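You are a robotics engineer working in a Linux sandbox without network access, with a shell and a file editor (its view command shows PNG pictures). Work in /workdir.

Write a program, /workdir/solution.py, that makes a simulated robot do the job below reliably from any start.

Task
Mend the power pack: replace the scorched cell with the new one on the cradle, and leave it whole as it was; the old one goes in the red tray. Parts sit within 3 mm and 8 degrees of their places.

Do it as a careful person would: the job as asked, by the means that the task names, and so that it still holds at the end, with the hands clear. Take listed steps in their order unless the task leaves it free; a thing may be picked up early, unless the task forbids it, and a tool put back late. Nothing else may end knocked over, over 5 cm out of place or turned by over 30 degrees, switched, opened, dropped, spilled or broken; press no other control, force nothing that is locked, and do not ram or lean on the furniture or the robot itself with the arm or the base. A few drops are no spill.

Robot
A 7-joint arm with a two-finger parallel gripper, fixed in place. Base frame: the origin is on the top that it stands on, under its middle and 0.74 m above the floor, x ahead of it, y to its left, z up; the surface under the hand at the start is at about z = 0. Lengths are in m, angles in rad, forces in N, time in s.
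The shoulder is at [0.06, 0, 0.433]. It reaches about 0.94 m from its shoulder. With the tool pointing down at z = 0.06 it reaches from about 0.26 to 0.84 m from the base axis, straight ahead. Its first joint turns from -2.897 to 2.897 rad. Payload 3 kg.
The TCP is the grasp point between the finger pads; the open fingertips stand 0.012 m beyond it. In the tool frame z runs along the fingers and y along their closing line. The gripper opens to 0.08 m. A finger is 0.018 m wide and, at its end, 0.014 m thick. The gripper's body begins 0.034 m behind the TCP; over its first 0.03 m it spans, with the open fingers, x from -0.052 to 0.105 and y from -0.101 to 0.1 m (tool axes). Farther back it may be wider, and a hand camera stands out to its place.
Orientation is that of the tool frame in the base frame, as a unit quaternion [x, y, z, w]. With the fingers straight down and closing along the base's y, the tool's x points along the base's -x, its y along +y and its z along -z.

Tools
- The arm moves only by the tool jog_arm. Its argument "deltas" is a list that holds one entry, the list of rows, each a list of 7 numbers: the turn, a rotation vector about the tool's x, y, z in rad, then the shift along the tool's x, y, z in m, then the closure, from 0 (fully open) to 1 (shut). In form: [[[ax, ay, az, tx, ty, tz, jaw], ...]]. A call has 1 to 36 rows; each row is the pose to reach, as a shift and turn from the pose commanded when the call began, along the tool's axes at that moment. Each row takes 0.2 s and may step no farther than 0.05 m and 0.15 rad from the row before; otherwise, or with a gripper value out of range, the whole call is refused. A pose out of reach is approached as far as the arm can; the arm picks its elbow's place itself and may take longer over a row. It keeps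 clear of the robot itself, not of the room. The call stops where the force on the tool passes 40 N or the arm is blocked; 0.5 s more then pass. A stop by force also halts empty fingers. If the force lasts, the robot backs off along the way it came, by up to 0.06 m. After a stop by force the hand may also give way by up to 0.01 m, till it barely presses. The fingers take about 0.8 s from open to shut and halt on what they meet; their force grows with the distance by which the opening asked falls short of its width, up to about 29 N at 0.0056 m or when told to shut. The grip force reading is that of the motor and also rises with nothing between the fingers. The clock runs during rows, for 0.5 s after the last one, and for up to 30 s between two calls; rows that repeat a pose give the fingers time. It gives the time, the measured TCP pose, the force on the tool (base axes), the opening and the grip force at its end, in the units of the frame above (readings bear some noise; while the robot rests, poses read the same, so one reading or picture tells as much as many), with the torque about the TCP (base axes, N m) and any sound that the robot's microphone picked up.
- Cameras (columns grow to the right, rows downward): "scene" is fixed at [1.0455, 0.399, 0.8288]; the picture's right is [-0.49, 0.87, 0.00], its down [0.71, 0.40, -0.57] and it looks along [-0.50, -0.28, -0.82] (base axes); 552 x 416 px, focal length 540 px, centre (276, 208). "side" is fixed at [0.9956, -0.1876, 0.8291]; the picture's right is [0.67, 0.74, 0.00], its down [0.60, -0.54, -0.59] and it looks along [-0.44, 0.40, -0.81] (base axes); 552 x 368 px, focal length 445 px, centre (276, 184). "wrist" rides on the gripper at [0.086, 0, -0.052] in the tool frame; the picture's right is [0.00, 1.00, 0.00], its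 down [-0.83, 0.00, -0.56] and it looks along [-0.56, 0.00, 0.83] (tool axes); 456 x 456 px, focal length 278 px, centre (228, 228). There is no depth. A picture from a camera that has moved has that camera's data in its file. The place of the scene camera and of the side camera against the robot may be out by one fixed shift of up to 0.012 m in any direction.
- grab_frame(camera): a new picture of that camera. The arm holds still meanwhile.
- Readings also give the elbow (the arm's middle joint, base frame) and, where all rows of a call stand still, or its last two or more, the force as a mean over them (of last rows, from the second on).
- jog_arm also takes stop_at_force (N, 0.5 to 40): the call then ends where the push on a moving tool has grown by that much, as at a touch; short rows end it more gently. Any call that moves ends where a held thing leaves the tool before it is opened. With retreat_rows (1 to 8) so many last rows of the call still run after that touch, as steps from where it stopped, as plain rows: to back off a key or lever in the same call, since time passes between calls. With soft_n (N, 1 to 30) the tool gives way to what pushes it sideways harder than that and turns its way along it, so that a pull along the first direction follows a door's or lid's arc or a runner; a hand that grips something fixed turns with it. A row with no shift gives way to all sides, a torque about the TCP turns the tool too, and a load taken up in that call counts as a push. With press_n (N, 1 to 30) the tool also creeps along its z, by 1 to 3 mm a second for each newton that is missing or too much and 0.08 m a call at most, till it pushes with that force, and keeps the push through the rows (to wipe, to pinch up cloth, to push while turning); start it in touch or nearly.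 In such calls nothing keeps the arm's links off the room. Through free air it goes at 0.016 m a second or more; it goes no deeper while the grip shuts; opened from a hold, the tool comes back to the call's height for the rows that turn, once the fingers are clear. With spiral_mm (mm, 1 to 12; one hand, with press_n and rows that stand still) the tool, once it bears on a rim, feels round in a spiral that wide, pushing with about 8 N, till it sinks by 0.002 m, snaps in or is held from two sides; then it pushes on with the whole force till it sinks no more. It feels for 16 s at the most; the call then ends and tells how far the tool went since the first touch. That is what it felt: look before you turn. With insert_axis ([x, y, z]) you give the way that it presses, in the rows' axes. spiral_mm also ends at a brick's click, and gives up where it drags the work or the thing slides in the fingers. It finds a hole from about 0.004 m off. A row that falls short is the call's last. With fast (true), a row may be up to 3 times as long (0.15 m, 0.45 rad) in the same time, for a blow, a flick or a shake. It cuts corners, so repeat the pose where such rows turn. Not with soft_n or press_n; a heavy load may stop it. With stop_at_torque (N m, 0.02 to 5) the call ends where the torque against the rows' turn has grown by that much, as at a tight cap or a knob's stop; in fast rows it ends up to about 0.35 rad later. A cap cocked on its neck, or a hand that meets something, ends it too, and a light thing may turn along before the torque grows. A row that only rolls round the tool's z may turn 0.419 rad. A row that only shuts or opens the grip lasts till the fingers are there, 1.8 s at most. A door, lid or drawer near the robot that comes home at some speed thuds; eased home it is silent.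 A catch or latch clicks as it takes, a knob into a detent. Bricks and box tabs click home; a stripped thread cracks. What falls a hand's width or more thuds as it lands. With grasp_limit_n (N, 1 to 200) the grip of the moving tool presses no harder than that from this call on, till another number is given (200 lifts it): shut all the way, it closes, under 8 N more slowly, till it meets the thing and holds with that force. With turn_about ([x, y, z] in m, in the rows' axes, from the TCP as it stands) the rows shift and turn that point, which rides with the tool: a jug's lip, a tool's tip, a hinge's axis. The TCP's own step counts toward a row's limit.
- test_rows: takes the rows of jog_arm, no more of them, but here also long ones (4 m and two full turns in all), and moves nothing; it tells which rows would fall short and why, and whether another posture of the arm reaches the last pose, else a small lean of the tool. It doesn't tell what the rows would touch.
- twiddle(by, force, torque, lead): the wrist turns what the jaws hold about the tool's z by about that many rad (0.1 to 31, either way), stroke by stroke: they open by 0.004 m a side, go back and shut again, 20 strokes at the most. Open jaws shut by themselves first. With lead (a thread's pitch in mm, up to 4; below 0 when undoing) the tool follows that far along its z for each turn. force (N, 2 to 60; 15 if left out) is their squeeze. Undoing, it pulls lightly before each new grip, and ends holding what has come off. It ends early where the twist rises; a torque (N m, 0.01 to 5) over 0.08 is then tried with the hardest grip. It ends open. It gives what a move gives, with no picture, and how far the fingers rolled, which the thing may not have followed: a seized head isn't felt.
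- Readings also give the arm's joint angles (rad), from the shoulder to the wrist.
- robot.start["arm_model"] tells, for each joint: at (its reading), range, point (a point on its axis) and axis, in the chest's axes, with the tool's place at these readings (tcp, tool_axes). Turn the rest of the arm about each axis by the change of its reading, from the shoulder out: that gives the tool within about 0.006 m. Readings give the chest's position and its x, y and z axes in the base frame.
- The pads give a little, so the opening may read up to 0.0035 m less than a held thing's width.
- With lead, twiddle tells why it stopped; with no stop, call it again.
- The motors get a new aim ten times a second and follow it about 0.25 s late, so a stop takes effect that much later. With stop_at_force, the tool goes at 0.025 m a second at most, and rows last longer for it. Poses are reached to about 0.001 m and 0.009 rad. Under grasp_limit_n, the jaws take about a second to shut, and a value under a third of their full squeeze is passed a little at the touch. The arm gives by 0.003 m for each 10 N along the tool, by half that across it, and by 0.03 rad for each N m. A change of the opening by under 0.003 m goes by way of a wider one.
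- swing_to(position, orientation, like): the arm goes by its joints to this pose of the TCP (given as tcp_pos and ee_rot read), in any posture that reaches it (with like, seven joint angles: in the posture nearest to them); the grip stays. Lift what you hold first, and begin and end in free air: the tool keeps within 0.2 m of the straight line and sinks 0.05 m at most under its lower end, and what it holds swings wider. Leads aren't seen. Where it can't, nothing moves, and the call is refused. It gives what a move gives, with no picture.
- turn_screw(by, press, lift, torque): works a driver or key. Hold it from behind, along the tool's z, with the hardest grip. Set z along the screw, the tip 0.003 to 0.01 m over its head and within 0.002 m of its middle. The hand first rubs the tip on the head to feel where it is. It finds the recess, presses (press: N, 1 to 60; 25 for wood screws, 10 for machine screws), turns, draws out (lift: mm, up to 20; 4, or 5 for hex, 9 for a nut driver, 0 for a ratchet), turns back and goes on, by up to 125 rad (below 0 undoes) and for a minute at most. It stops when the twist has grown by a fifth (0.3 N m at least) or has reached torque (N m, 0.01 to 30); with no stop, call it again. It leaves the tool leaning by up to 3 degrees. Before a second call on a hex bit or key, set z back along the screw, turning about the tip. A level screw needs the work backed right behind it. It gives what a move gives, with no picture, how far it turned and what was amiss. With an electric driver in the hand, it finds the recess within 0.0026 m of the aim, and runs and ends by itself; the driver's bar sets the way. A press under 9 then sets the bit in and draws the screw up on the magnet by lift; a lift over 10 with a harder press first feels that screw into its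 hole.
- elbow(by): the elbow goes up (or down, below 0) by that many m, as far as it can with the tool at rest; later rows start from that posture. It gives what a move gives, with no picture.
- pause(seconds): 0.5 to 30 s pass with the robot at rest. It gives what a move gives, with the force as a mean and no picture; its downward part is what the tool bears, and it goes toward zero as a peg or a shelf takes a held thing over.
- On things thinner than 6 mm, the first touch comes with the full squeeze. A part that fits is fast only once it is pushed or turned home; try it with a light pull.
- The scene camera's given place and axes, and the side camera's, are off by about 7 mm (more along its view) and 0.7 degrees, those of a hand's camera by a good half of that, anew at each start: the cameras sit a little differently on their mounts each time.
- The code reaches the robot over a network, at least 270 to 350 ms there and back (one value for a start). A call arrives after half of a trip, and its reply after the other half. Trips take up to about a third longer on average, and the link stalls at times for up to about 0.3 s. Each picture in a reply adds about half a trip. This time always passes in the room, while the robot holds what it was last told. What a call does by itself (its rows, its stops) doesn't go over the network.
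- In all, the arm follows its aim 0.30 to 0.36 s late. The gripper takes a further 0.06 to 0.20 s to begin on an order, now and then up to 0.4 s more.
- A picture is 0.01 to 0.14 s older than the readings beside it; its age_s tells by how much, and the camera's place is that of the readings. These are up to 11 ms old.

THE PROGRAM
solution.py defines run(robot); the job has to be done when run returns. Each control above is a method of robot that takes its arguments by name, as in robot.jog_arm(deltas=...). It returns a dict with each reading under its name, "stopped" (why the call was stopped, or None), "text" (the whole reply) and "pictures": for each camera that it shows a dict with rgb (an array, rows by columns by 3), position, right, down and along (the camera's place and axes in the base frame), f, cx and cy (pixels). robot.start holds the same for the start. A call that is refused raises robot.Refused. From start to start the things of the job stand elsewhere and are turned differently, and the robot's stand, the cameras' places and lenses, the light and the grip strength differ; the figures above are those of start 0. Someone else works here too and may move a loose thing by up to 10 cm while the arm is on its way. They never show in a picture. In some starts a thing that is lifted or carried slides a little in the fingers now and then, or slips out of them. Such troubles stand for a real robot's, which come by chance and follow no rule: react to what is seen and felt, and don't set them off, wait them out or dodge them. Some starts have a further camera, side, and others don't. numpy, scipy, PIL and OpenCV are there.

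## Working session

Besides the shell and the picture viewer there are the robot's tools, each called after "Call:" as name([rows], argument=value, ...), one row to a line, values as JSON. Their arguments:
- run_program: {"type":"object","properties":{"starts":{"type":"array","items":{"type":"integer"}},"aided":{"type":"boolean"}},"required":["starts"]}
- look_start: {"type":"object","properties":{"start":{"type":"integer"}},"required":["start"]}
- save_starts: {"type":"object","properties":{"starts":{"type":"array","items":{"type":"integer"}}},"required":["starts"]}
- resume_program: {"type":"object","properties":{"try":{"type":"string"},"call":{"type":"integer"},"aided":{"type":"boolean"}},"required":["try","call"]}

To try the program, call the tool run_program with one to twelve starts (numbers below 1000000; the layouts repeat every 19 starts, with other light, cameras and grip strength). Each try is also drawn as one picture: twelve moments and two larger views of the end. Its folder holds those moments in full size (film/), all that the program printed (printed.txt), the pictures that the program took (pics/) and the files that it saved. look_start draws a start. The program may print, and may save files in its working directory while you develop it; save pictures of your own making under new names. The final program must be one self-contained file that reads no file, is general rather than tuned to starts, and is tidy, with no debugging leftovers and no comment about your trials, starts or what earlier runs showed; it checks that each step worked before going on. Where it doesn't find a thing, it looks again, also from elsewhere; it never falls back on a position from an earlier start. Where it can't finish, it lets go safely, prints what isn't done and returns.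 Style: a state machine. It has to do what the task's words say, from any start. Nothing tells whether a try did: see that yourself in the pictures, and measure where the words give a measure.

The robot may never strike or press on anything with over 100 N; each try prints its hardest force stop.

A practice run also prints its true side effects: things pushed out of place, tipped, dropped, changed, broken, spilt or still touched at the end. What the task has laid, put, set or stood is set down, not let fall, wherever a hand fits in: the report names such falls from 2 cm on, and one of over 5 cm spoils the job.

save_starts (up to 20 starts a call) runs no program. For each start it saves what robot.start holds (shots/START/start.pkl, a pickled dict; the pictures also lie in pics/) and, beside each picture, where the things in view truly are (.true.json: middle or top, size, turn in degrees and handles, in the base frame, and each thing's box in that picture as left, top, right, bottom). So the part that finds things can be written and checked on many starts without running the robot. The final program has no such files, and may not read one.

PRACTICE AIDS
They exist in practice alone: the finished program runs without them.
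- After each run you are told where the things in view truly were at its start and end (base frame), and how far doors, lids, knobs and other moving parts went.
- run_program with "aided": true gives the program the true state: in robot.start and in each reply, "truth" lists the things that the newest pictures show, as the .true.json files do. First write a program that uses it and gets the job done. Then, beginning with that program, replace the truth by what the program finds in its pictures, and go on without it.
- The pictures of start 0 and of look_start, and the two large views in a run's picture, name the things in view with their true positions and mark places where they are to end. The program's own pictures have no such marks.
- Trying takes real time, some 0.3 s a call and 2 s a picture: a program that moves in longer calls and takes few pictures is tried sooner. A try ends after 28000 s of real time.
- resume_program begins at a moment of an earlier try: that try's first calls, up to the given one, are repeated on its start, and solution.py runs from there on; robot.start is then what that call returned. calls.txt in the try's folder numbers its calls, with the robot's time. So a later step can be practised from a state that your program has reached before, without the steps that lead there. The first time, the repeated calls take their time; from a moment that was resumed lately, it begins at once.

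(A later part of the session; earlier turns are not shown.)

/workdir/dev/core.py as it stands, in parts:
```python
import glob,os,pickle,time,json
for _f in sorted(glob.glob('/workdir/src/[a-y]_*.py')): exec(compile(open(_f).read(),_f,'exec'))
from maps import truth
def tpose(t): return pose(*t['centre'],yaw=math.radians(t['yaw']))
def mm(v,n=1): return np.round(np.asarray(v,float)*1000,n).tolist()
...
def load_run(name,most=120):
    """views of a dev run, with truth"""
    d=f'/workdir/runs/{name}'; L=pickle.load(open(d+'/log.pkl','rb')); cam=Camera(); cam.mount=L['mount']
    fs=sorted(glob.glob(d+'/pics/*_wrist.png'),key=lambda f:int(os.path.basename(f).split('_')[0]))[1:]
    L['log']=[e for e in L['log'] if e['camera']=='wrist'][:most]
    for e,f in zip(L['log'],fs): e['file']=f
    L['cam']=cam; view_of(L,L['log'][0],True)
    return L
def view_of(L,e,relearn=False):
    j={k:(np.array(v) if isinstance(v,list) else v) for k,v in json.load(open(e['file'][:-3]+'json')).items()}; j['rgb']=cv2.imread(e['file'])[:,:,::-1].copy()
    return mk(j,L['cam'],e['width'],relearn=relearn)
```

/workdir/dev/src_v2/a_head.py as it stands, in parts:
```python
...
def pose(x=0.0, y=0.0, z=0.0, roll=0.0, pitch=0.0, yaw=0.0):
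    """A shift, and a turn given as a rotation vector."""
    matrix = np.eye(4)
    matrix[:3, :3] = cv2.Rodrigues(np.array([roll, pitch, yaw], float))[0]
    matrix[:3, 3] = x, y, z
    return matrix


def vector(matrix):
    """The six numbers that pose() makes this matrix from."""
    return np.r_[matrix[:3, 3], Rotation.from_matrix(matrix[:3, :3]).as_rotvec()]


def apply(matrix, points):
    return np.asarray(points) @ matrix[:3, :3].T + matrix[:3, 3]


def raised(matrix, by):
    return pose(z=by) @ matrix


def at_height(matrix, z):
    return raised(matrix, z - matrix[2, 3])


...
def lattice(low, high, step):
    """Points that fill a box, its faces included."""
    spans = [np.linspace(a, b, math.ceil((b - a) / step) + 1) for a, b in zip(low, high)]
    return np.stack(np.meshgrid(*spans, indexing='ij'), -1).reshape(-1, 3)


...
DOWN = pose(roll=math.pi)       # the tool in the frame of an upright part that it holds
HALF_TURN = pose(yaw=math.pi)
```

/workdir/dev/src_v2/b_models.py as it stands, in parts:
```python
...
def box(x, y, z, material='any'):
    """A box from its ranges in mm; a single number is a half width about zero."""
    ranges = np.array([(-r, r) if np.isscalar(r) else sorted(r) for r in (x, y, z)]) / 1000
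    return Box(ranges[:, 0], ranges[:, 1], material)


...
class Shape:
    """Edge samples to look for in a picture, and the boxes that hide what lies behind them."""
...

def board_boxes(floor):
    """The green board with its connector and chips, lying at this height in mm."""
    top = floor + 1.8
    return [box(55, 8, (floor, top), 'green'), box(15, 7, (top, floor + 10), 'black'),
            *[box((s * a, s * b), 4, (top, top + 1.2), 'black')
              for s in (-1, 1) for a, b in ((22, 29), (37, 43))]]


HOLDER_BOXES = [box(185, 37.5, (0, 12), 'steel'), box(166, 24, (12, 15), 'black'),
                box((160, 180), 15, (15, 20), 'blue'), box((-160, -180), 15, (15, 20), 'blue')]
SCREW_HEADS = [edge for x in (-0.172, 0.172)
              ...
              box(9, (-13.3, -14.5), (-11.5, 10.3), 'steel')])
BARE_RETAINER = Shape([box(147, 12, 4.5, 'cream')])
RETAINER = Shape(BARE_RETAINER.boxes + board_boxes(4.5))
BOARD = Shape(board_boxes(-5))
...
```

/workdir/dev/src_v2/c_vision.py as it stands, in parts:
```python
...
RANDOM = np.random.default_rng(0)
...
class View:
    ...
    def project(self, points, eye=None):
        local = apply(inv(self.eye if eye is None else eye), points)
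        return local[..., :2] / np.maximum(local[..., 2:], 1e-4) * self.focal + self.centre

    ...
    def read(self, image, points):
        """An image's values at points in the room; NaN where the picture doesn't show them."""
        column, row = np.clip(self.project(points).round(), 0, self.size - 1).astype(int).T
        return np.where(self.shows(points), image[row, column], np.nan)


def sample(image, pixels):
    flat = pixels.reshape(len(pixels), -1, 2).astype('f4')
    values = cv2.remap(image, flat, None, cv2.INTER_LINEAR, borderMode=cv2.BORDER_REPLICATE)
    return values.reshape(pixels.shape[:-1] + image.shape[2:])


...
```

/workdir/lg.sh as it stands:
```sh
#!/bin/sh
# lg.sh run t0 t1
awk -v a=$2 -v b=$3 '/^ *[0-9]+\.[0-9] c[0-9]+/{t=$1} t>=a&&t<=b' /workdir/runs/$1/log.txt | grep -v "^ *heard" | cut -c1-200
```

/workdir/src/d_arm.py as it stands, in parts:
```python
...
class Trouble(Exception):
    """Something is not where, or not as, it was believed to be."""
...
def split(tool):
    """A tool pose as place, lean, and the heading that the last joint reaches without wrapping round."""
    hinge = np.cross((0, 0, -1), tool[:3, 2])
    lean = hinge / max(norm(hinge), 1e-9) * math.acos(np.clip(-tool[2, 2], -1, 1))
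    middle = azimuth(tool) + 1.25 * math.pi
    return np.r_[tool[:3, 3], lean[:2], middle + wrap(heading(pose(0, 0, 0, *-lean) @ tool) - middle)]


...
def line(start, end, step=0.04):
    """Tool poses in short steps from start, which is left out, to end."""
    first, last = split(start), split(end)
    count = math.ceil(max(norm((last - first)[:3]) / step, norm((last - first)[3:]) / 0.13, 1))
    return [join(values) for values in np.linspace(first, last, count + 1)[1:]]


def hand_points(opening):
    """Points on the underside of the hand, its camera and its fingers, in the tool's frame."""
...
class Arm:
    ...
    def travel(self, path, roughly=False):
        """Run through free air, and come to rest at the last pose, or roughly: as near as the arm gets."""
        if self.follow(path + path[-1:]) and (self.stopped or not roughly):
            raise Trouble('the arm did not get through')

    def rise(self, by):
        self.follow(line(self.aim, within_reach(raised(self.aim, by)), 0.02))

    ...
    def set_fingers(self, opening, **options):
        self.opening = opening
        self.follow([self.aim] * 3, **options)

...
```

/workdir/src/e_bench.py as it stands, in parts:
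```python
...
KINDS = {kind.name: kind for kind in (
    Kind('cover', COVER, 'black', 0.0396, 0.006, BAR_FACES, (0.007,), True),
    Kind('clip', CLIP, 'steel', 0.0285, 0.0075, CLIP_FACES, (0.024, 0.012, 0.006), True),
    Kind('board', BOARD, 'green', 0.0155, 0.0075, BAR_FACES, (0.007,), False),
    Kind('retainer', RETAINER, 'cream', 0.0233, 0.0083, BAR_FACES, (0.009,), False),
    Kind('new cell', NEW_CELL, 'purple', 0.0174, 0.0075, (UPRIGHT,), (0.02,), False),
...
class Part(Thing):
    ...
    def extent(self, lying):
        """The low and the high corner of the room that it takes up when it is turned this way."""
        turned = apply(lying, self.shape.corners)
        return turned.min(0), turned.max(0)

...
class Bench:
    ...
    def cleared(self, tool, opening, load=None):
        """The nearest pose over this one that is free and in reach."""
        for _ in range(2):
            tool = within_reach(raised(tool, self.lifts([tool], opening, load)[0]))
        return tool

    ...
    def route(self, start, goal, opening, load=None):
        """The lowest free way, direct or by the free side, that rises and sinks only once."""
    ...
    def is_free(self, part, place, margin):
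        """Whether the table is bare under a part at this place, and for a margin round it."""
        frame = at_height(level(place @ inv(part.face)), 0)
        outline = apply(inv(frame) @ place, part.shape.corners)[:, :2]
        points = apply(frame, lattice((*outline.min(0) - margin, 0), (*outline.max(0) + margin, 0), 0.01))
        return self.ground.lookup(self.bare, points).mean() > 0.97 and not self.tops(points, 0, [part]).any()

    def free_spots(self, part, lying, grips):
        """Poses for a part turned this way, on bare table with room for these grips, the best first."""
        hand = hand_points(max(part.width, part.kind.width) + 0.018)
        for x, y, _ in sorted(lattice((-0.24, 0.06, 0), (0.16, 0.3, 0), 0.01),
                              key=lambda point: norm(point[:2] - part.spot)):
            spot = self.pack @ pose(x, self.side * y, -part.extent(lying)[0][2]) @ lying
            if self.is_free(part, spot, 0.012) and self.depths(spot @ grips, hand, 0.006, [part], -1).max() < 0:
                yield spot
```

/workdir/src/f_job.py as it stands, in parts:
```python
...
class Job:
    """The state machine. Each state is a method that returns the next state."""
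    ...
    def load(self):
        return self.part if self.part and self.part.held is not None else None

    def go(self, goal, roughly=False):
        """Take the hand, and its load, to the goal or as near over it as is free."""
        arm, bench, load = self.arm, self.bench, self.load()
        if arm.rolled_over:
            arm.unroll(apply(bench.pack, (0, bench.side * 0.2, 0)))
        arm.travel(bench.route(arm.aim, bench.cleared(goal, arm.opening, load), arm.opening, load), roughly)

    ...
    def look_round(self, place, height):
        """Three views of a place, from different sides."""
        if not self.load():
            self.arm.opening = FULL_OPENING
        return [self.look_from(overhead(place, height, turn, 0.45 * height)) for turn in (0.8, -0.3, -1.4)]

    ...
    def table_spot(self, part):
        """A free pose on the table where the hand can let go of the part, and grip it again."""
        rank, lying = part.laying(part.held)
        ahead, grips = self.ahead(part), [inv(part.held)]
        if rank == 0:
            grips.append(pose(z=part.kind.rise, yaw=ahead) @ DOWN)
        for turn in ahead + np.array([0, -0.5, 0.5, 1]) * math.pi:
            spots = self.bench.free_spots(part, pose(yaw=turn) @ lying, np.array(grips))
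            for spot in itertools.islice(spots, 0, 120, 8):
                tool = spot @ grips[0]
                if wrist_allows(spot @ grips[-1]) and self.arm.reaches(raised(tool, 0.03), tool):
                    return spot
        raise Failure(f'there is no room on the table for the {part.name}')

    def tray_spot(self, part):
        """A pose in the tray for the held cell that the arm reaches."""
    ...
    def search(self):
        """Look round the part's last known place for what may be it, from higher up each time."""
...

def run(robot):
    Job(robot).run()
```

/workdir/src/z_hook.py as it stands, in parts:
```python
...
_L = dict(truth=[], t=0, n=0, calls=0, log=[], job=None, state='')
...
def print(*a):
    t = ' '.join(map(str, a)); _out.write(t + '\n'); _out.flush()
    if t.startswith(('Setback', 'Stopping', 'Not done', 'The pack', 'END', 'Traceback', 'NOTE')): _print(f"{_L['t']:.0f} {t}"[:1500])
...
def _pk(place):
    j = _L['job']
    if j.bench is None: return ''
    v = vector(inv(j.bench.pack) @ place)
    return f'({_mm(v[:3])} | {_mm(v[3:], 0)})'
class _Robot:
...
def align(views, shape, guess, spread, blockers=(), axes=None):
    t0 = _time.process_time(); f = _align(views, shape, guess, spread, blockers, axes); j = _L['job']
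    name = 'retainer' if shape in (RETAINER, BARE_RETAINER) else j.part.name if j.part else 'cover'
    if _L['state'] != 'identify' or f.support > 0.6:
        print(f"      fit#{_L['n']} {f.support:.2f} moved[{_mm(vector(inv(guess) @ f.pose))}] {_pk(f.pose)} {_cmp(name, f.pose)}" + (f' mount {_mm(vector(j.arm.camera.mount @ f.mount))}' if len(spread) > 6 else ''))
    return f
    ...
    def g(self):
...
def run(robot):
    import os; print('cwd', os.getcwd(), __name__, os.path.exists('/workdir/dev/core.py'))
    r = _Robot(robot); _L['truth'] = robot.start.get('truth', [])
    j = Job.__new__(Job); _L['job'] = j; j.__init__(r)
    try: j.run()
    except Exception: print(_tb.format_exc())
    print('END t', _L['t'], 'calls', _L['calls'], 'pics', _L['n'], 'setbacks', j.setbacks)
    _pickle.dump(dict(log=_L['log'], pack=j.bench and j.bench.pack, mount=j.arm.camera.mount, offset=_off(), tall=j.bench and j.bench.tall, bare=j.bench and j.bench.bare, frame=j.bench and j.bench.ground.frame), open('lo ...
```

View /workdir/pics/a.png

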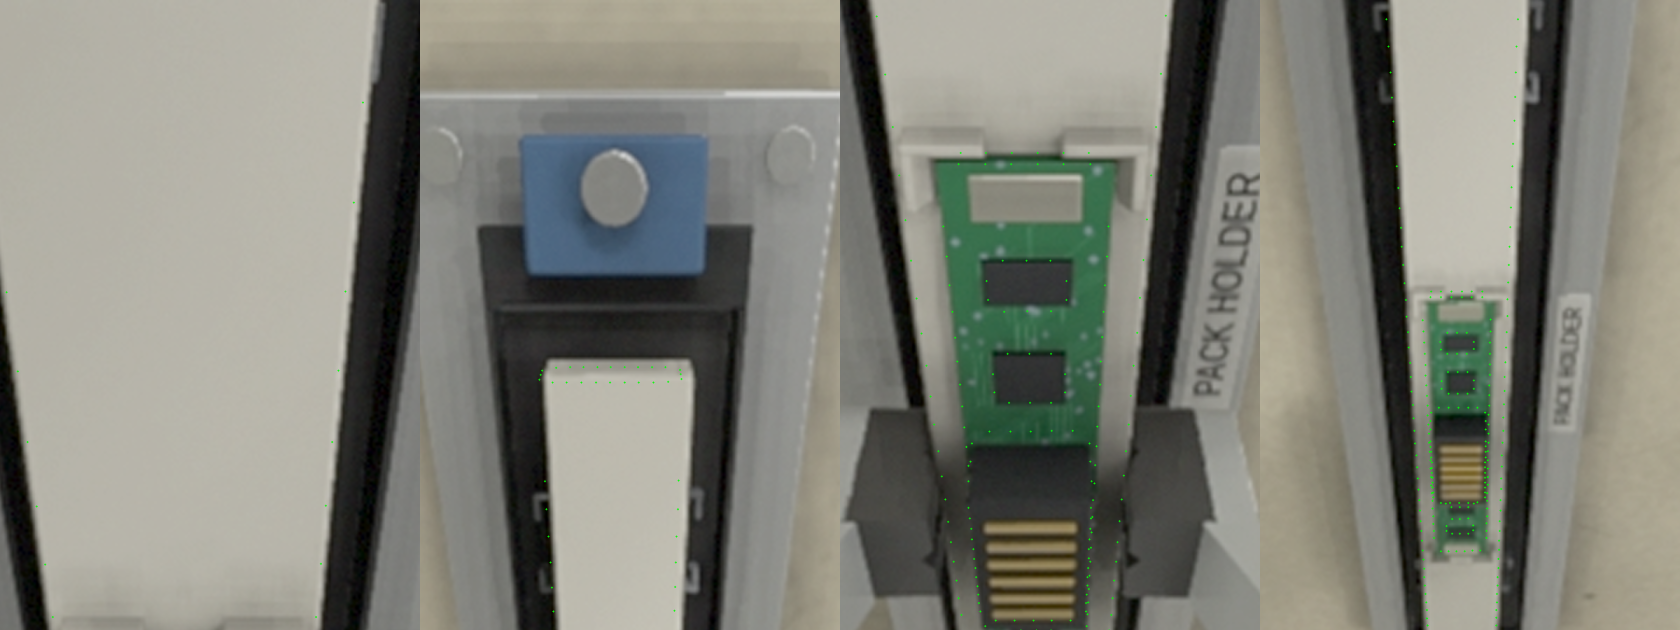

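```bash
cd /workdir/dev && cat > t9.py <<'EOF'
from core import *
import sys
runs=[os.path.basename(d) for d in sorted(glob.glob('/workdir/runs/02[23]_*'))]
data=[]
for r in runs:
    L=load_run(r,70)
    for e in L['log']:
        if e['part']=='retainer' and e['state'] in('lift','insert','set_down','locate','verify') and e['truth']:
            t=[t for t in e['truth'] if t['name']=='cell retainer']; b=[t for t in e['truth'] if 'protection' in t['name']]
            if not t or not b: continue
            v=view_of(L,e); 
            data.append((r,e['state'],v,pose(*L['offset'])@tpose(t[0])@pose(z=-0.0015),pose(*L['offset'])@tpose(b[0])))
print(len(data))
print('board in retainer',np.round(np.mean([(inv(d[3])@d[4])[:3,3] for d in data],0)*1000,2),np.round(np.std([(inv(d[3])@d[4])[:3,3] for d in data],0)*1000,2))
# mean profile along the board's axis
prof={}
for z,name in ((0.0063,'pcb'),(0.0075,'chip'),(0.0145,'conn'),(0.0085,'tab')):
    xs=np.arange(-0.065,0.065,0.0002); acc=[]
    for r,s,v,P,B in data:
        if s in('lift','insert','set_down'):
            Q=P.copy()
            if (inv(v.tool)@Q)[0,0]<0: Q=Q@HALF_TURN
            pts=np.c_[xs,np.full_like(xs,0.007 if name=='tab' else 0.002),np.full_like(xs,z)]
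            px=v.project(apply(Q,pts)); acc.append(sample(v.rgb.astype('f4'),px[:,None])[:,0].mean(1))
    prof[name]=np.mean(acc,0); g=np.gradient(prof[name]); 
    pk=[(round(xs[i]*1000,1),round(float(g[i]),1)) for i in range(3,len(xs)-3) if abs(g[i])==abs(g[i-3:i+4]).max() and abs(g[i])>0.8]
    print(name,pk)
pickle.dump([(r,s,dict(given=v.given,mount=v.camera.mount),P) for r,s,v,P,B in data],open('/tmp/x.pkl','wb'))
def evaluate(shape):
    res={}
    for r,s,v,P,B in data:
        G=P@pose(*RANDOM.normal(0,0.0007,3)*(1,.3,1))
        if s in('lift','insert','set_down'): f=align([v],shape,G,(0.006,0.0005,0.01,0.003,0.2,0.003)); k='hand'
        elif s=='locate': f=align([v],shape,at_height(G,P[2,3]),(0.006,0.006,0,0,0,0.05)); k=s
        else: f=align([v],shape,G,(0.003,0.003,0.002,0,0.01,0.02)); k=s
        res.setdefault(k,[]).append(np.r_[vector(inv(P)@f.pose)*1000,f.support])
    for k,a in res.items(): print(k,len(a),np.round(np.mean(a,0),2),np.round(np.std(a,0),2))
if __name__=='__main__':
    np.set_printoptions(suppress=True,linewidth=200); evaluate(RETAINER)
EOF
time python3 t9.py
```

```text
176
board in retainer [ 0.02 -0.02  9.47] [0.29 0.4  0.18]
pcb [(np.float64(-60.4), -1.1), (np.float64(-55.4), -0.9), (np.float64(-52.2), -3.2), (np.float64(-42.0), 1.1), (np.float64(-31.0), 1.6), (np.float64(-28.2), -0.8), (np.float64(-26.0), 0.9), (np.float64(-23.2), -1.2), (np.float64(-21.4), 1.3), (np.float64(-19.2), -1.0), (np.float64(-16.6), 1.0), (np.float64(-15.0), -0.9), (np.float64(-13.6), -1.5), (np.float64(-11.8), 0.8), (np.float64(-10.8), 1.2), (np.float64(-9.0), -1.6), (np.float64(-6.0), 1.2), (np.float64(-4.0), -2.6), (np.float64(-3.0), -1.7), (np.float64(-1.8), -1.3), (np.float64(13.0), 1.3), (np.float64(20.6), -1.3), (np.float64(29.8), 2.9), (np.float64(36.4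), -2.8), (np.float64(43.2), 4.0), (np.float64(44.8), -1.0), (np.float64(47.6), 6.2), (np.float64(53.6), -9.1), (np.float64(56.0), 8.0), (np.float64(61.6), 0.9)]
chip [(np.float64(-56.8), -1.2), (np.float64(-54.0), 0.8), (np.float64(-49.2), -3.3), (np.float64(-39.4), 1.2), (np.float64(-34.6), -0.8), (np.float64(-30.8), 0.8), (np.float64(-29.8), 1.2), (np.float64(-28.4), 1.8), (np.float64(-25.4), -1.0), (np.float64(-23.8), 0.9), (np.float64(-21.0), -1.4), (np.float64(-19.2), 1.3), (np.float64(-16.4), -1.3), (np.float64(-14.4), 1.1), (np.float64(-13.4), 1.2), (np.float64(-12.0), -1.4), (np.float64(-9.6), 0.9), (np.float64(-8.6), 1.7), (np.float64(-7.0), -2.1), (np.float64(-5.4), 1.1), (np.float64(-4.0), 2.0), (np.float64(-2.2), -2.7), (np.float64(-1.2), -2.0), (np.float64(0.0), -1.5), (np.float64(14.2), 1.5), (np.float64(21.8), -1.3), (np.float64(30.8), 3.4), (np.float64(37.4), -2.8), (np.float64(44.2), 4.4), (np.float64(45.8), -1.1), (np.float64(48.6), 6.5), (np.float64(54.2), -9.0), (np.float64(56.8), 7.5), (np.float64(62.4), 0.9)]
conn [(np.float64(-33.0), -2.5), (np.float64(-32.0), -3.1), (np.float64(-30.8), -3.1), (np.float64(-22.0), 1.0), (np.float64(-13.8), 3.3), (np.float64(-11.4), -2.7), (np.float64(-9.4), 2.7), (np.float64(-7.4), -2.8), (np.float64(-5.2), 3.3), (np.float64(-2.8), -3.1), (np.float64(-1.0), 3.1), (np.float64(1.0), -3.8), (np.float64(3.0), 4.0), (np.float64(5.2), -4.5), (np.float64(7.2), 4.0), (np.float64(9.4), -5.2), (np.float64(23.8), 1.5), (np.float64(30.2), -1.2), (np.float64(38.6), 3.0), (np.float64(44.2), -2.4), (np.float64(50.0), 4.0), (np.float64(53.2), 5.3), (np.float64(54.0), 5.4), (np.float64(58.6), -5.5), (np.float64(60.4), 4.8), (np.float64(61.4), 4.7)]
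tab [(np.float64(-59.0), -1.7), (np.float64(-53.2), -1.4), (np.float64(15.4), 1.5), (np.float64(26.0), 1.0), (np.float64(32.0), 0.9), (np.float64(34.2), 1.8), (np.float64(35.4), -1.6), (np.float64(46.4), 2.1), (np.float64(47.6), -2.1), (np.float64(56.8), 12.6), (np.float64(58.4), -6.4), (np.float64(59.8), 3.7), (np.float64(62.2), 1.2), (np.float64(63.8), 1.0)]
locate 49 [ 0.22 -0.07  0.    0.    0.   -0.56  0.84] [0.93 0.41 0.   0.   0.   2.61 0.02]
hand 103 [ 0.8   0.04  1.39 -0.04  1.36 -0.98  0.74] [ 1.08  0.46  1.35  1.32 11.36  2.43  0.07]
verify 24 [ 1.23  0.09  2.39  0.   -0.47 -1.16  0.89] [0.63 0.46 0.64 0.   2.15 2.3  0.02]
real	0m20.679s
user	0m32.749s
sys	0m1.866s
```

```bash
cd /workdir/dev && cat > t10.py <<'EOF'
from t9 import *
np.set_printoptions(suppress=True,linewidth=200)
def bb(floor,conn=13,cw=7,chips=((22,30),(37.2,43.2)),pad=False,hw=8):
    top=floor+1.8
    return [box(55,hw,(floor,top),'green'),box(conn,cw,(top,floor+10),'black'),*[box((s*a,s*b),4,(top,top+1.2),'black') for s in(-1,1) for a,b in chips]]+([box((s*47.6,s*53.6),5,(top,top+0.5),'any') for s in (-1,1)] if pad else [])
tabs=[box((s*56,s*58),(t*3,t*10.5),(4.5,8),'any') for s in(-1,1) for t in(-1,1)]
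for name,sh in dict(
 a=Shape([box(147,12,4.5,'cream')]+bb(4.5)),
 b=Shape([box(147,12.2,4.5,'cream')]+bb(4.5)),
 c=Shape([box(147,12.2,4.5,'cream')]+bb(4.5,pad=True)),
 d=Shape([box(147,12.2,4.5,'cream')]+bb(4.5,pad=True)+tabs),
 e=Shape([box(147,12.3,4.5,'cream')]+bb(4.5,pad=True,hw=7.9)),
 ).items(): print(name); evaluate(sh)
EOF
python3 t10.py | tail -20
```

```text
a
locate 49 [-0.14 -0.07  0.    0.    0.   -0.55  0.85] [1.   0.41 0.   0.   0.   2.6  0.03]
hand 103 [ 1.07  0.07  1.49 -0.02 -0.09 -1.12  0.78] [ 0.78  0.51  0.88  1.31 15.09  2.48  0.03]
verify 24 [ 1.06  0.09  1.84 -0.    1.89 -1.16  0.91] [0.6  0.46 0.5  0.   1.94 2.32 0.02]
b
locate 49 [-0.17 -0.08  0.    0.    0.   -0.58  0.85] [0.99 0.4  0.   0.   0.   2.6  0.03]
hand 103 [ 0.51  0.06  0.74 -0.06 -1.27 -1.1   0.78] [ 0.9   0.5   1.1   1.4  14.05  2.39  0.04]
verify 24 [ 0.86  0.09  1.4  -0.    4.44 -1.2   0.92] [0.58 0.46 0.45 0.   1.63 2.32 0.02]
c
locate 49 [-0.42 -0.08  0.    0.    0.   -0.57  0.86] [1.04 0.4  0.   0.   0.   2.6  0.03]
hand 103 [ 0.46  0.05  0.51 -0.01 -5.04 -1.04  0.77] [ 0.93  0.5   1.4   1.39 16.48  2.35  0.05]
verify 24 [ 0.85  0.09  1.41 -0.    4.77 -1.18  0.92] [0.58 0.46 0.42 0.   1.62 2.32 0.02]
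d
locate 49 [-0.53 -0.07  0.    0.    0.   -0.65  0.85] [1.   0.4  0.   0.   0.   2.59 0.03]
hand 103 [ 0.45  0.06  0.47 -0.11 -8.22 -1.09  0.75] [ 0.64  0.51  0.94  1.38 13.92  2.25  0.04]
verify 24 [ 0.86  0.1   1.38 -0.    4.38 -1.26  0.92] [0.58 0.46 0.39 0.   1.67 2.32 0.02]
e
locate 49 [-0.43 -0.08  0.    0.    0.   -0.61  0.86] [1.02 0.41 0.   0.   0.   2.61 0.03]
hand 103 [ 0.37  0.06  0.47 -0.08 -4.   -0.8   0.77] [ 0.82  0.5   1.07  1.25 15.47  2.19  0.04]
verify 24 [ 0.78  0.09  1.3  -0.    5.7  -1.2   0.93] [0.57 0.46 0.41 0.   1.63 2.37 0.01]
```

```bash
cd /workdir && ./lg.sh 023_start41 195 345 | grep -v "test_rows short" | cut -c1-230; ./lg.sh 023_start41 195 345 | grep -c "test_rows short"; ./lg.sh 023_start45 255 300 | cut -c1-170
```

```text
 202.8 c104 read_polarity new cell seat
 208.3 c106 identify new cell seat
      fit#33 0.79 moved[-2.9 1.5 -0.0 0.0 6.8 -36.6] (134.8 -223.0 9.4 | -6 5 1655) true-est[-1.8 0.1 -0.3 yaw -179.8 tilt 0]
      fit#33 0.94 moved[4.8 -1.6 0.1 0.0 -8.5 -34.5] (135.0 -225.0 9.5 | -6 -7 -1484) true-est[-0.1 -0.2 -0.5 yaw 0.1 tilt 0]
 221.9 c112 locate new cell seat
 221.9 c112 nudge new cell seat
      touch 2 at -0.0 -0.6 7.8 from goal
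      SHORT (135.1 -225.5 30.6 | 3136 130 5) [0.2276, 0.2487, 0.0292] [0.93, 0.68, 0.06, 2.8, 0.11, -0.34, 0.01] time: 233.8 tcp_pos: [0.2276, 0.2487, 0.0292] ee_rot: [-0.42, 0.907, 0.001, -0.002] ft_
Setback: the new cell lay too close to something.
 233.8 c115 recover new cell seat
 235.5 c116 identify new cell seat
      q jog_arm [0.86, 0.36, 0.22, 2.76, 1.37, 0.22, 0.12] elbow [0.17, 0.15, 0.7]
      fit#36 0.68 moved[-2.0 -22.7 -1.3 -0.0 50.3 -29.3] (147.6 -232.0 8.1 | 37 41 -1514) true-est[-1.3 1.5 0.9 yaw 1.8 tilt 83]
      fit#36 0.68 moved[5.4 22.1 -0.1 -0.0 48.1 14.2] (147.9 -228.5 9.3 | -40 37 1671) true-est[-2.2 -0.9 -0.3 yaw 179.3 tilt 83]
 248.4 c122 locate new cell seat
 248.4 c122 nudge new cell seat
      q jog_arm [1.1, 0.6, 0.09, 2.55, 1.84, 0.02, -2.48] elbow [0.17, 0.22, 0.65]
      q jog_arm [1.1, 0.6, 0.09, 2.55, 1.84, 0.02, -2.48] elbow [0.17, 0.22, 0.65]
      SHORT (153.4 -231.3 51.9 | 2669 1530 -15) [0.2334, 0.2569, 0.0522] [1.1, 0.6, 0.09, 2.55, 1.84, 0.02, -2.48] time: 285.7 tcp_pos: [0.2334, 0.2569, 0.0522] ee_rot: [0.786, -0.618, -0.033, 0.008] 
Setback: the arm did not get through.
 285.7 c124 recover new cell seat
      q jog_arm [1.05, 0.43, 0.15, 2.71, 1.4, 0.0, -2.02] elbow [0.15, 0.18, 0.69]
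 287.3 c125 identify new cell seat
      q jog_arm [1.72, 0.47, -0.61, 2.7, 1.51, 0.56, 0.11] elbow [0.07, 0.21, 0.68]
      fit#39 0.72 moved[-0.2 -0.1 -0.6 0.0 22.2 -15.0] (148.1 -228.6 8.8 | -19 17 1656) true-est[-2.0 -0.8 0.2 yaw -179.8 tilt 83]
      fit#39 0.93 moved[2.3 0.1 -0.5 -0.0 -2.0 -19.0] (148.2 -230.8 8.9 | -1 -2 -1489) true-est[-0.1 0.8 0.1 yaw 0.4 tilt 83]
 299.8 c131 locate new cell seat
      q jog_arm [2.05, 0.63, -0.66, 2.67, 1.93, 0.29, -2.24] elbow [-0.01, 0.23, 0.65]
      q jog_arm [2.27, 0.78, -0.76, 2.67, 2.02, 0.32, -2.79] elbow [-0.07, 0.24, 0.62]
      fit#40 0.94 moved[0.4 0.2 0.0 0.0 0.0 -3.9] (148.4 -231.1 9.4 | 0 0 -1493) true-est[-0.5 0.6 -0.4 yaw 0.6 tilt 83]
 310.9 c134 grasp new cell seat
      q jog_arm [-0.24, 0.17, 1.51, 2.61, 2.4, -0.56, -3.66] elbow [0.14, 0.06, 0.75]
      SHORT (147.2 -222.9 87.4 | -1997 -2142 13) [0.2412, 0.2537, 0.259] [-0.24, 0.17, 1.51, 2.61, 2.4, -0.56, -3.66] time: 318.3 tcp_pos: [0.2412, 0.2537, 0.259] ee_rot: [0.932, -0.347, 0.097, -0.048
      q jog_arm [-0.18, 0.17, 1.41, 2.55, 2.46, -0.57, -3.65] elbow [0.14, 0.07, 0.74]
      SHORT (149.8 -223.8 259.0 | -1991 -2143 21) [0.2506, 0.2614, 0.2642] [-0.18, 0.17, 1.41, 2.55, 2.46, -0.57, -3.65] time: 319.7 tcp_pos: [0.2506, 0.2614, 0.2642] ee_rot: [0.909, -0.403, 0.089, -0
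      q swing_to [0.62, -0.17, 0.22, 2.46, 0.05, 0.85, -0.04] elbow [0.07, 0.03, 0.76]
      q jog_arm [0.78, 0.57, 0.04, 2.55, -2.24, 0.21, 0.63] elbow [0.23, 0.17, 0.65]
      q jog_arm [0.78, 0.58, 0.04, 2.54, -2.24, 0.21, 0.63] elbow [0.23, 0.17, 0.65]
      q jog_arm [0.73, 0.69, 0.09, 2.48, -2.31, 0.28, 0.69] elbow [0.25, 0.18, 0.63]
      touch 6 at -0.1 -1.0 0.8 from goal
      q jog_arm [0.73, 0.69, 0.1, 2.48, -2.31, 0.28, 0.69] elbow [0.25, 0.18, 0.62]
      held -9.0 -0.0 -6.7 -245.5 -0.9 -3131.9 w 0.0173
 336.3 c141 lift new cell seat
      q jog_arm [0.74, 0.62, 0.08, 2.52, -2.27, 0.25, 0.65] elbow [0.24, 0.18, 0.64]
      fit#41 0.94 moved[0.6 -0.1 0.0 -0.1 -2.1 0.3] (146.8 -230.1 29.5 | -124 109 -1490) true-est[-1.0 -0.5 -0.5 yaw -0.4 tilt 83]
 337.9 c143 carry new cell seat
      q swing_to [0.68, -0.17, 0.16, 2.46, 0.04, 0.85, -0.03] elbow [0.07, 0.03, 0.76]
87
 256.4 c130 grasp retainer seat
      held -0.3 -0.0 -8.3 -0.0 4.2 0.0 w 0.0235
 265.4 c134 lift retainer seat
Setback: the retainer is not in the fingers.
 267.0 c136 recover retainer seat
      STOP call 137 t 268.6: stopped in row 1: the held thing left the tool; the commanded pose is now the measured one w 0.0
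Setback: the part left the fingers.
 268.6 c137 recover retainer seat
 270.0 c138 identify retainer seat
      fit#42 0.88 moved[-0.2 -0.2 1.2 30.3 1.0 1.6] (-10.9 -80.3 5.7 | 30 1 -2) true-est[0.7 0.2 -0.4 yaw 0.1 tilt 0]
      fit#42 0.88 moved[0.2 0.2 1.2 -30.5 -1.1 1.6] (-10.9 -80.3 5.7 | 2 -48 3139) true-est[-0.7 -0.2 -0.4 yaw -179.9 tilt 0]
      fit#42 0.88 moved[-0.2 0.2 8.8 30.5 -1.2 -1.6] (-10.9 -80.3 5.7 | -3111 3 2) true-est[0.7 0.2 -0.4 yaw 0.1 tilt 0]
      fit#42 0.83 moved[21.5 -0.2 9.0 -30.2 0.5 -1.4] (-32.2 -80.3 5.5 | -4 -3141 -47) true-est[-22.0 -0.2 -0.3 yaw -179.9 tilt 0]
      fit#42 0.85 moved[0.1 0.4 1.1 0.0 0.0 0.1] (-10.9 -79.9 15.1 | 0 0 -2) true-est[0.6 -0.2 -9.9 yaw 0.1 tilt 0]
 282.5 c144 locate retainer seat
      fit#43 0.82 moved[0.2 0.2 0.0 0.0 0.0 -0.7] (-10.8 -80.1 4.5 | 0 0 -3) true-est[0.6 0.1 0.7 yaw 0.1 tilt 0]
 289.2 c146 grasp retainer seat
      held -0.6 -0.0 -8.3 -0.0 0.0 0.0 w 0.0238
 298.2 c150 lift retainer seat
      fit#44 0.73 moved[0.1 0.3 2.1 -1.8 8.4 3.0] (-10.4 -80.9 26.5 | -1 9 -4) true-est[0.2 -0.2 -1.3 yaw 0.2 tilt 0]
 299.6 c152 carry retainer seat
```

```bash
cd /workdir && cat > dev/ed.py <<'EOF'
A,B,C,D,E,F,H=['/workdir/src/'+n for n in 'a_head.py b_models.py c_vision.py d_arm.py e_bench.py f_job.py z_hook.py'.split()]
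def sub(path, old, new):
    s = open(path).read()
    assert s.count(old) == 1, (s.count(old), path, old)
    open(path, 'w').write(s.replace(old, new))
def between(path, first, last, new):
    """replace from the start of `first` up to (not including) `last`"""
    s = open(path).read(); i = s.index(first); j = s.index(last, i + 1)
    open(path, 'w').write(s[:i] + new + s[j:])
EOF
cd dev && python3 - <<'EOF'
from ed import *
between(B, 'def board_boxes', 'HOLDER_BOXES =', '''def board_boxes(floor):
    """The green board with its connector, chips and solder pads, lying at this height in mm."""
    top = floor + 1.8
    return [box(55, 8, (floor, top), 'green'), box(13, 7, (top, floor + 10), 'black'),
            *[box((end * near, end * far), half, (top, top + height), material)
              for end in (-1, 1) for near, far, half, height, material in (
                  (22, 30, 4, 1.2, 'black'), (37.2, 43.2, 4, 1.2, 'black'), (47.6, 53.6, 5, 0.5, 'any'))]]


''')
sub(B, "BARE_RETAINER = Shape([box(147, 12, 4.5, 'cream')])\n", """BARE_RETAINER = Shape([box(147, 12.25, 4.5, 'cream')] + [
    box((end * 56, end * 58), (side * 3, side * 10.5), (4.5, 8)) for end in (-1, 1) for side in (-1, 1)])
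""")
between(E, "    def free_spots", "            if self.is_free(part, spot, 0.012)", '''    def free_spots(self, part, lying, grips, shun):
        """Poses for a part turned this way, on bare table with room for these grips, the best first.

        Those that would crowd a place to shun come last.
        """
        hand, (low, high) = hand_points(max(part.width, part.kind.width) + 0.018), part.extent(lying)
        shunned = apply(inv(self.pack), shun[:3, 3])[:2] * (1, self.side)
        for x, y, _ in sorted(lattice((-0.24, 0.06, 0), (0.16, 0.3, 0), 0.01), key=lambda point: (
                (abs(point[:2] - shunned) < high[:2] + 0.065).all(), norm(point[:2] - part.spot))):
            spot = self.pack @ pose(x, self.side * y, -low[2]) @ lying
''')
sub(F, "pose(yaw=turn) @ lying, np.array(grips))", "pose(yaw=turn) @ lying, np.array(grips), waiting)")
sub(F, "        if rank == 0:\n", "        waiting = self.bench.pack if part is self.new else self.new.place\n        if rank == 0:\n")
s=open(H).read()
s=s.replace("def run(robot):\n", '''import os as _os, re as _re
_START = int(_re.search(r'start(\\d+)', _os.getcwd()).group(1))
class _P(_pickle.Pickler):
    def persistent_id(self, o): return _CONST.get(id(o))
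class _U(_pickle.Unpickler):
    def persistent_load(self, k): return _BYNAME[k]
def _consts():
    d = {k: v for k, v in globals().items() if k.isupper() and isinstance(v, (Shape, np.ndarray))}
    d.update({'K' + k: v for k, v in KINDS.items()}); return d
_BYNAME = _consts(); _CONST = {id(v): k for k, v in _BYNAME.items()}
def _flat(o, seen):
    if id(o) in _CONST: return ('C', _CONST[id(o)])
    if isinstance(o, (Job, Arm, Bench, Thing, Camera, Ground)):
        if id(o) not in seen:
            seen[id(o)] = None
            seen[id(o)] = (type(o).__name__, {k: _flat(v, seen) for k, v in vars(o).items() if k not in ('robot', 'first_view', 'overview')})
        return ('O', id(o))
    if isinstance(o, (list, tuple)): return ('L' if isinstance(o, list) else 'T', [_flat(v, seen) for v in o])
    return ('V', o)
def _save(j, name):
    seen = {}; top = _flat(j, seen); _pickle.dump((top, seen), open(name, 'wb'))
def _load(name, r):
    top, seen = _pickle.load(open(name, 'rb')); objs = {k: object.__new__(globals()[v[0]]) for k, v in seen.items()}
    def un(t):
        k, v = t
        return _BYNAME[v] if k == 'C' else objs[v] if k == 'O' else v if k == 'V' else [un(x) for x in v] if k == 'L' else tuple(un(x) for x in v)
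    for k, (_, d) in seen.items(): vars(objs[k]).update({a: un(b) for a, b in d.items()})
    j = un(top); j.robot = j.arm.robot = r; return j
def run(robot):
''')
s=s.replace("    import os; print('cwd', os.getcwd(), __name__, os.path.exists('/workdir/dev/core.py'))\n","")
s=s.replace('''    try: j.run()
''','''    try:
        exec(open('/workdir/dev/inject.py').read(), globals())
        _main(j, r)
''')
open(H,'w').write(s)
EOF
cat > /workdir/dev/inj_base.py <<'EOF'
def _main(j, r): j.run()
def _drop(j, x, y, z, roll=0, pitch=0, yaw=0):
    """let the held part fall from a pose over the table"""
    arm, b = j.arm, j.bench
    base = b.pack @ pose(x, b.side * y, z, yaw=yaw)
    j.go(base @ DOWN)
    goal = base @ pose(roll=roll) @ pose(pitch=pitch) @ DOWN
    arm.travel(line(arm.aim, goal), True)
    arm.set_fingers(0.075)
    arm.rise(0.04)
    arm.travel(line(arm.aim, raised(base, 0.04) @ DOWN), True)
    arm.set_fingers(0.0)
    j.part.held = inv(arm.tool) @ base
def _slip(j, share):
    """open the fingers at a share of the way"""
    arm, part = j.arm, j.part
    tool = (part.seat if j.goal == 'seat' else j.table_spot(part) if j.goal == 'aside' else j.tray_spot(part)) @ inv(part.held)
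    path = j.bench.route(arm.aim, j.bench.cleared(tool, arm.opening, part), arm.opening, part)
    if share < 0:    # at a distance from the pack's axis
        k = int(np.argmin([abs(abs((inv(j.bench.pack) @ p)[1, 3]) + share) for p in path]))
    else: k = int(share * (len(path) - 1))
    arm.travel(path[:k + 1]); arm.set_fingers(part.width + 0.02); arm.rise(0.015); arm.set_fingers(0.0)
def _inject(plan):
    f = Job.carry
    def carry(self):
        for e in plan:
            if (self.part.name, self.goal) == e[:2]:
                plan.remove(e); print('NOTE inject', e)
                (_drop if len(e) > 3 else _slip)(self, *e[2:])
                if _SAVE: _save(self, 'job.pkl'); print('NOTE saved at call', _L['calls'])
                if _SAVE == 'stop':
                    for v in self.look_round(self.arm.tool @ self.part.held, 0.2) if not setattr(self.part, 'place', self.arm.tool @ self.part.held) and False else (): pass
                    raise RuntimeError('stop')
                raise Trouble('the part left the fingers')
        return f(self)
    Job.carry = carry
_SAVE = None
EOF
cat > /workdir/dev/inject.py <<'EOF'
exec(open('/workdir/dev/inj_base.py').read(), globals())
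_SAVE = 'go'
_PLANS = {
 39: [('cover', 'aside', -0.05, 0.17, 0.075, 1.0)],
 43: [('cover', 'aside', -0.05, 0.17, 0.075, -1.1)],
 45: [('cover', 'aside', -0.05, 0.17, 0.11, 1.5)],
 46: [('retainer', 'aside', -0.05, 0.09, 0.11, 1.5)],
 18: [('retainer', 'aside', -0.025)],
 47: [('retainer', 'aside', -0.015)],
 48: [('cover', 'aside', -0.02)],
 49: [('cover', 'aside', -0.04)],
}
_inject(_PLANS.get(_START, []))
_idf = Job.identify
def _identify(self):
    r = _idf(self)
    if not _PLANS.get(_START) and self.part.name in ('cover', 'retainer') and r.__name__ == 'next_step':
        print('NOTE', [(t['name'], _pk(pose(*t['centre'], yaw=math.radians(t['yaw']))), t['tilt'], t['foot_top_z']) for t in _L['truth'] if 'board' in t['name']])
        _save(self, 'job2.pkl'); print('NOTE saved2 at call', _L['calls']); raise RuntimeError('stop')
    return r
Job.identify = _identify
EOF
cd /workdir && ./mk.sh dev
```

```text
1531 solution.py
```

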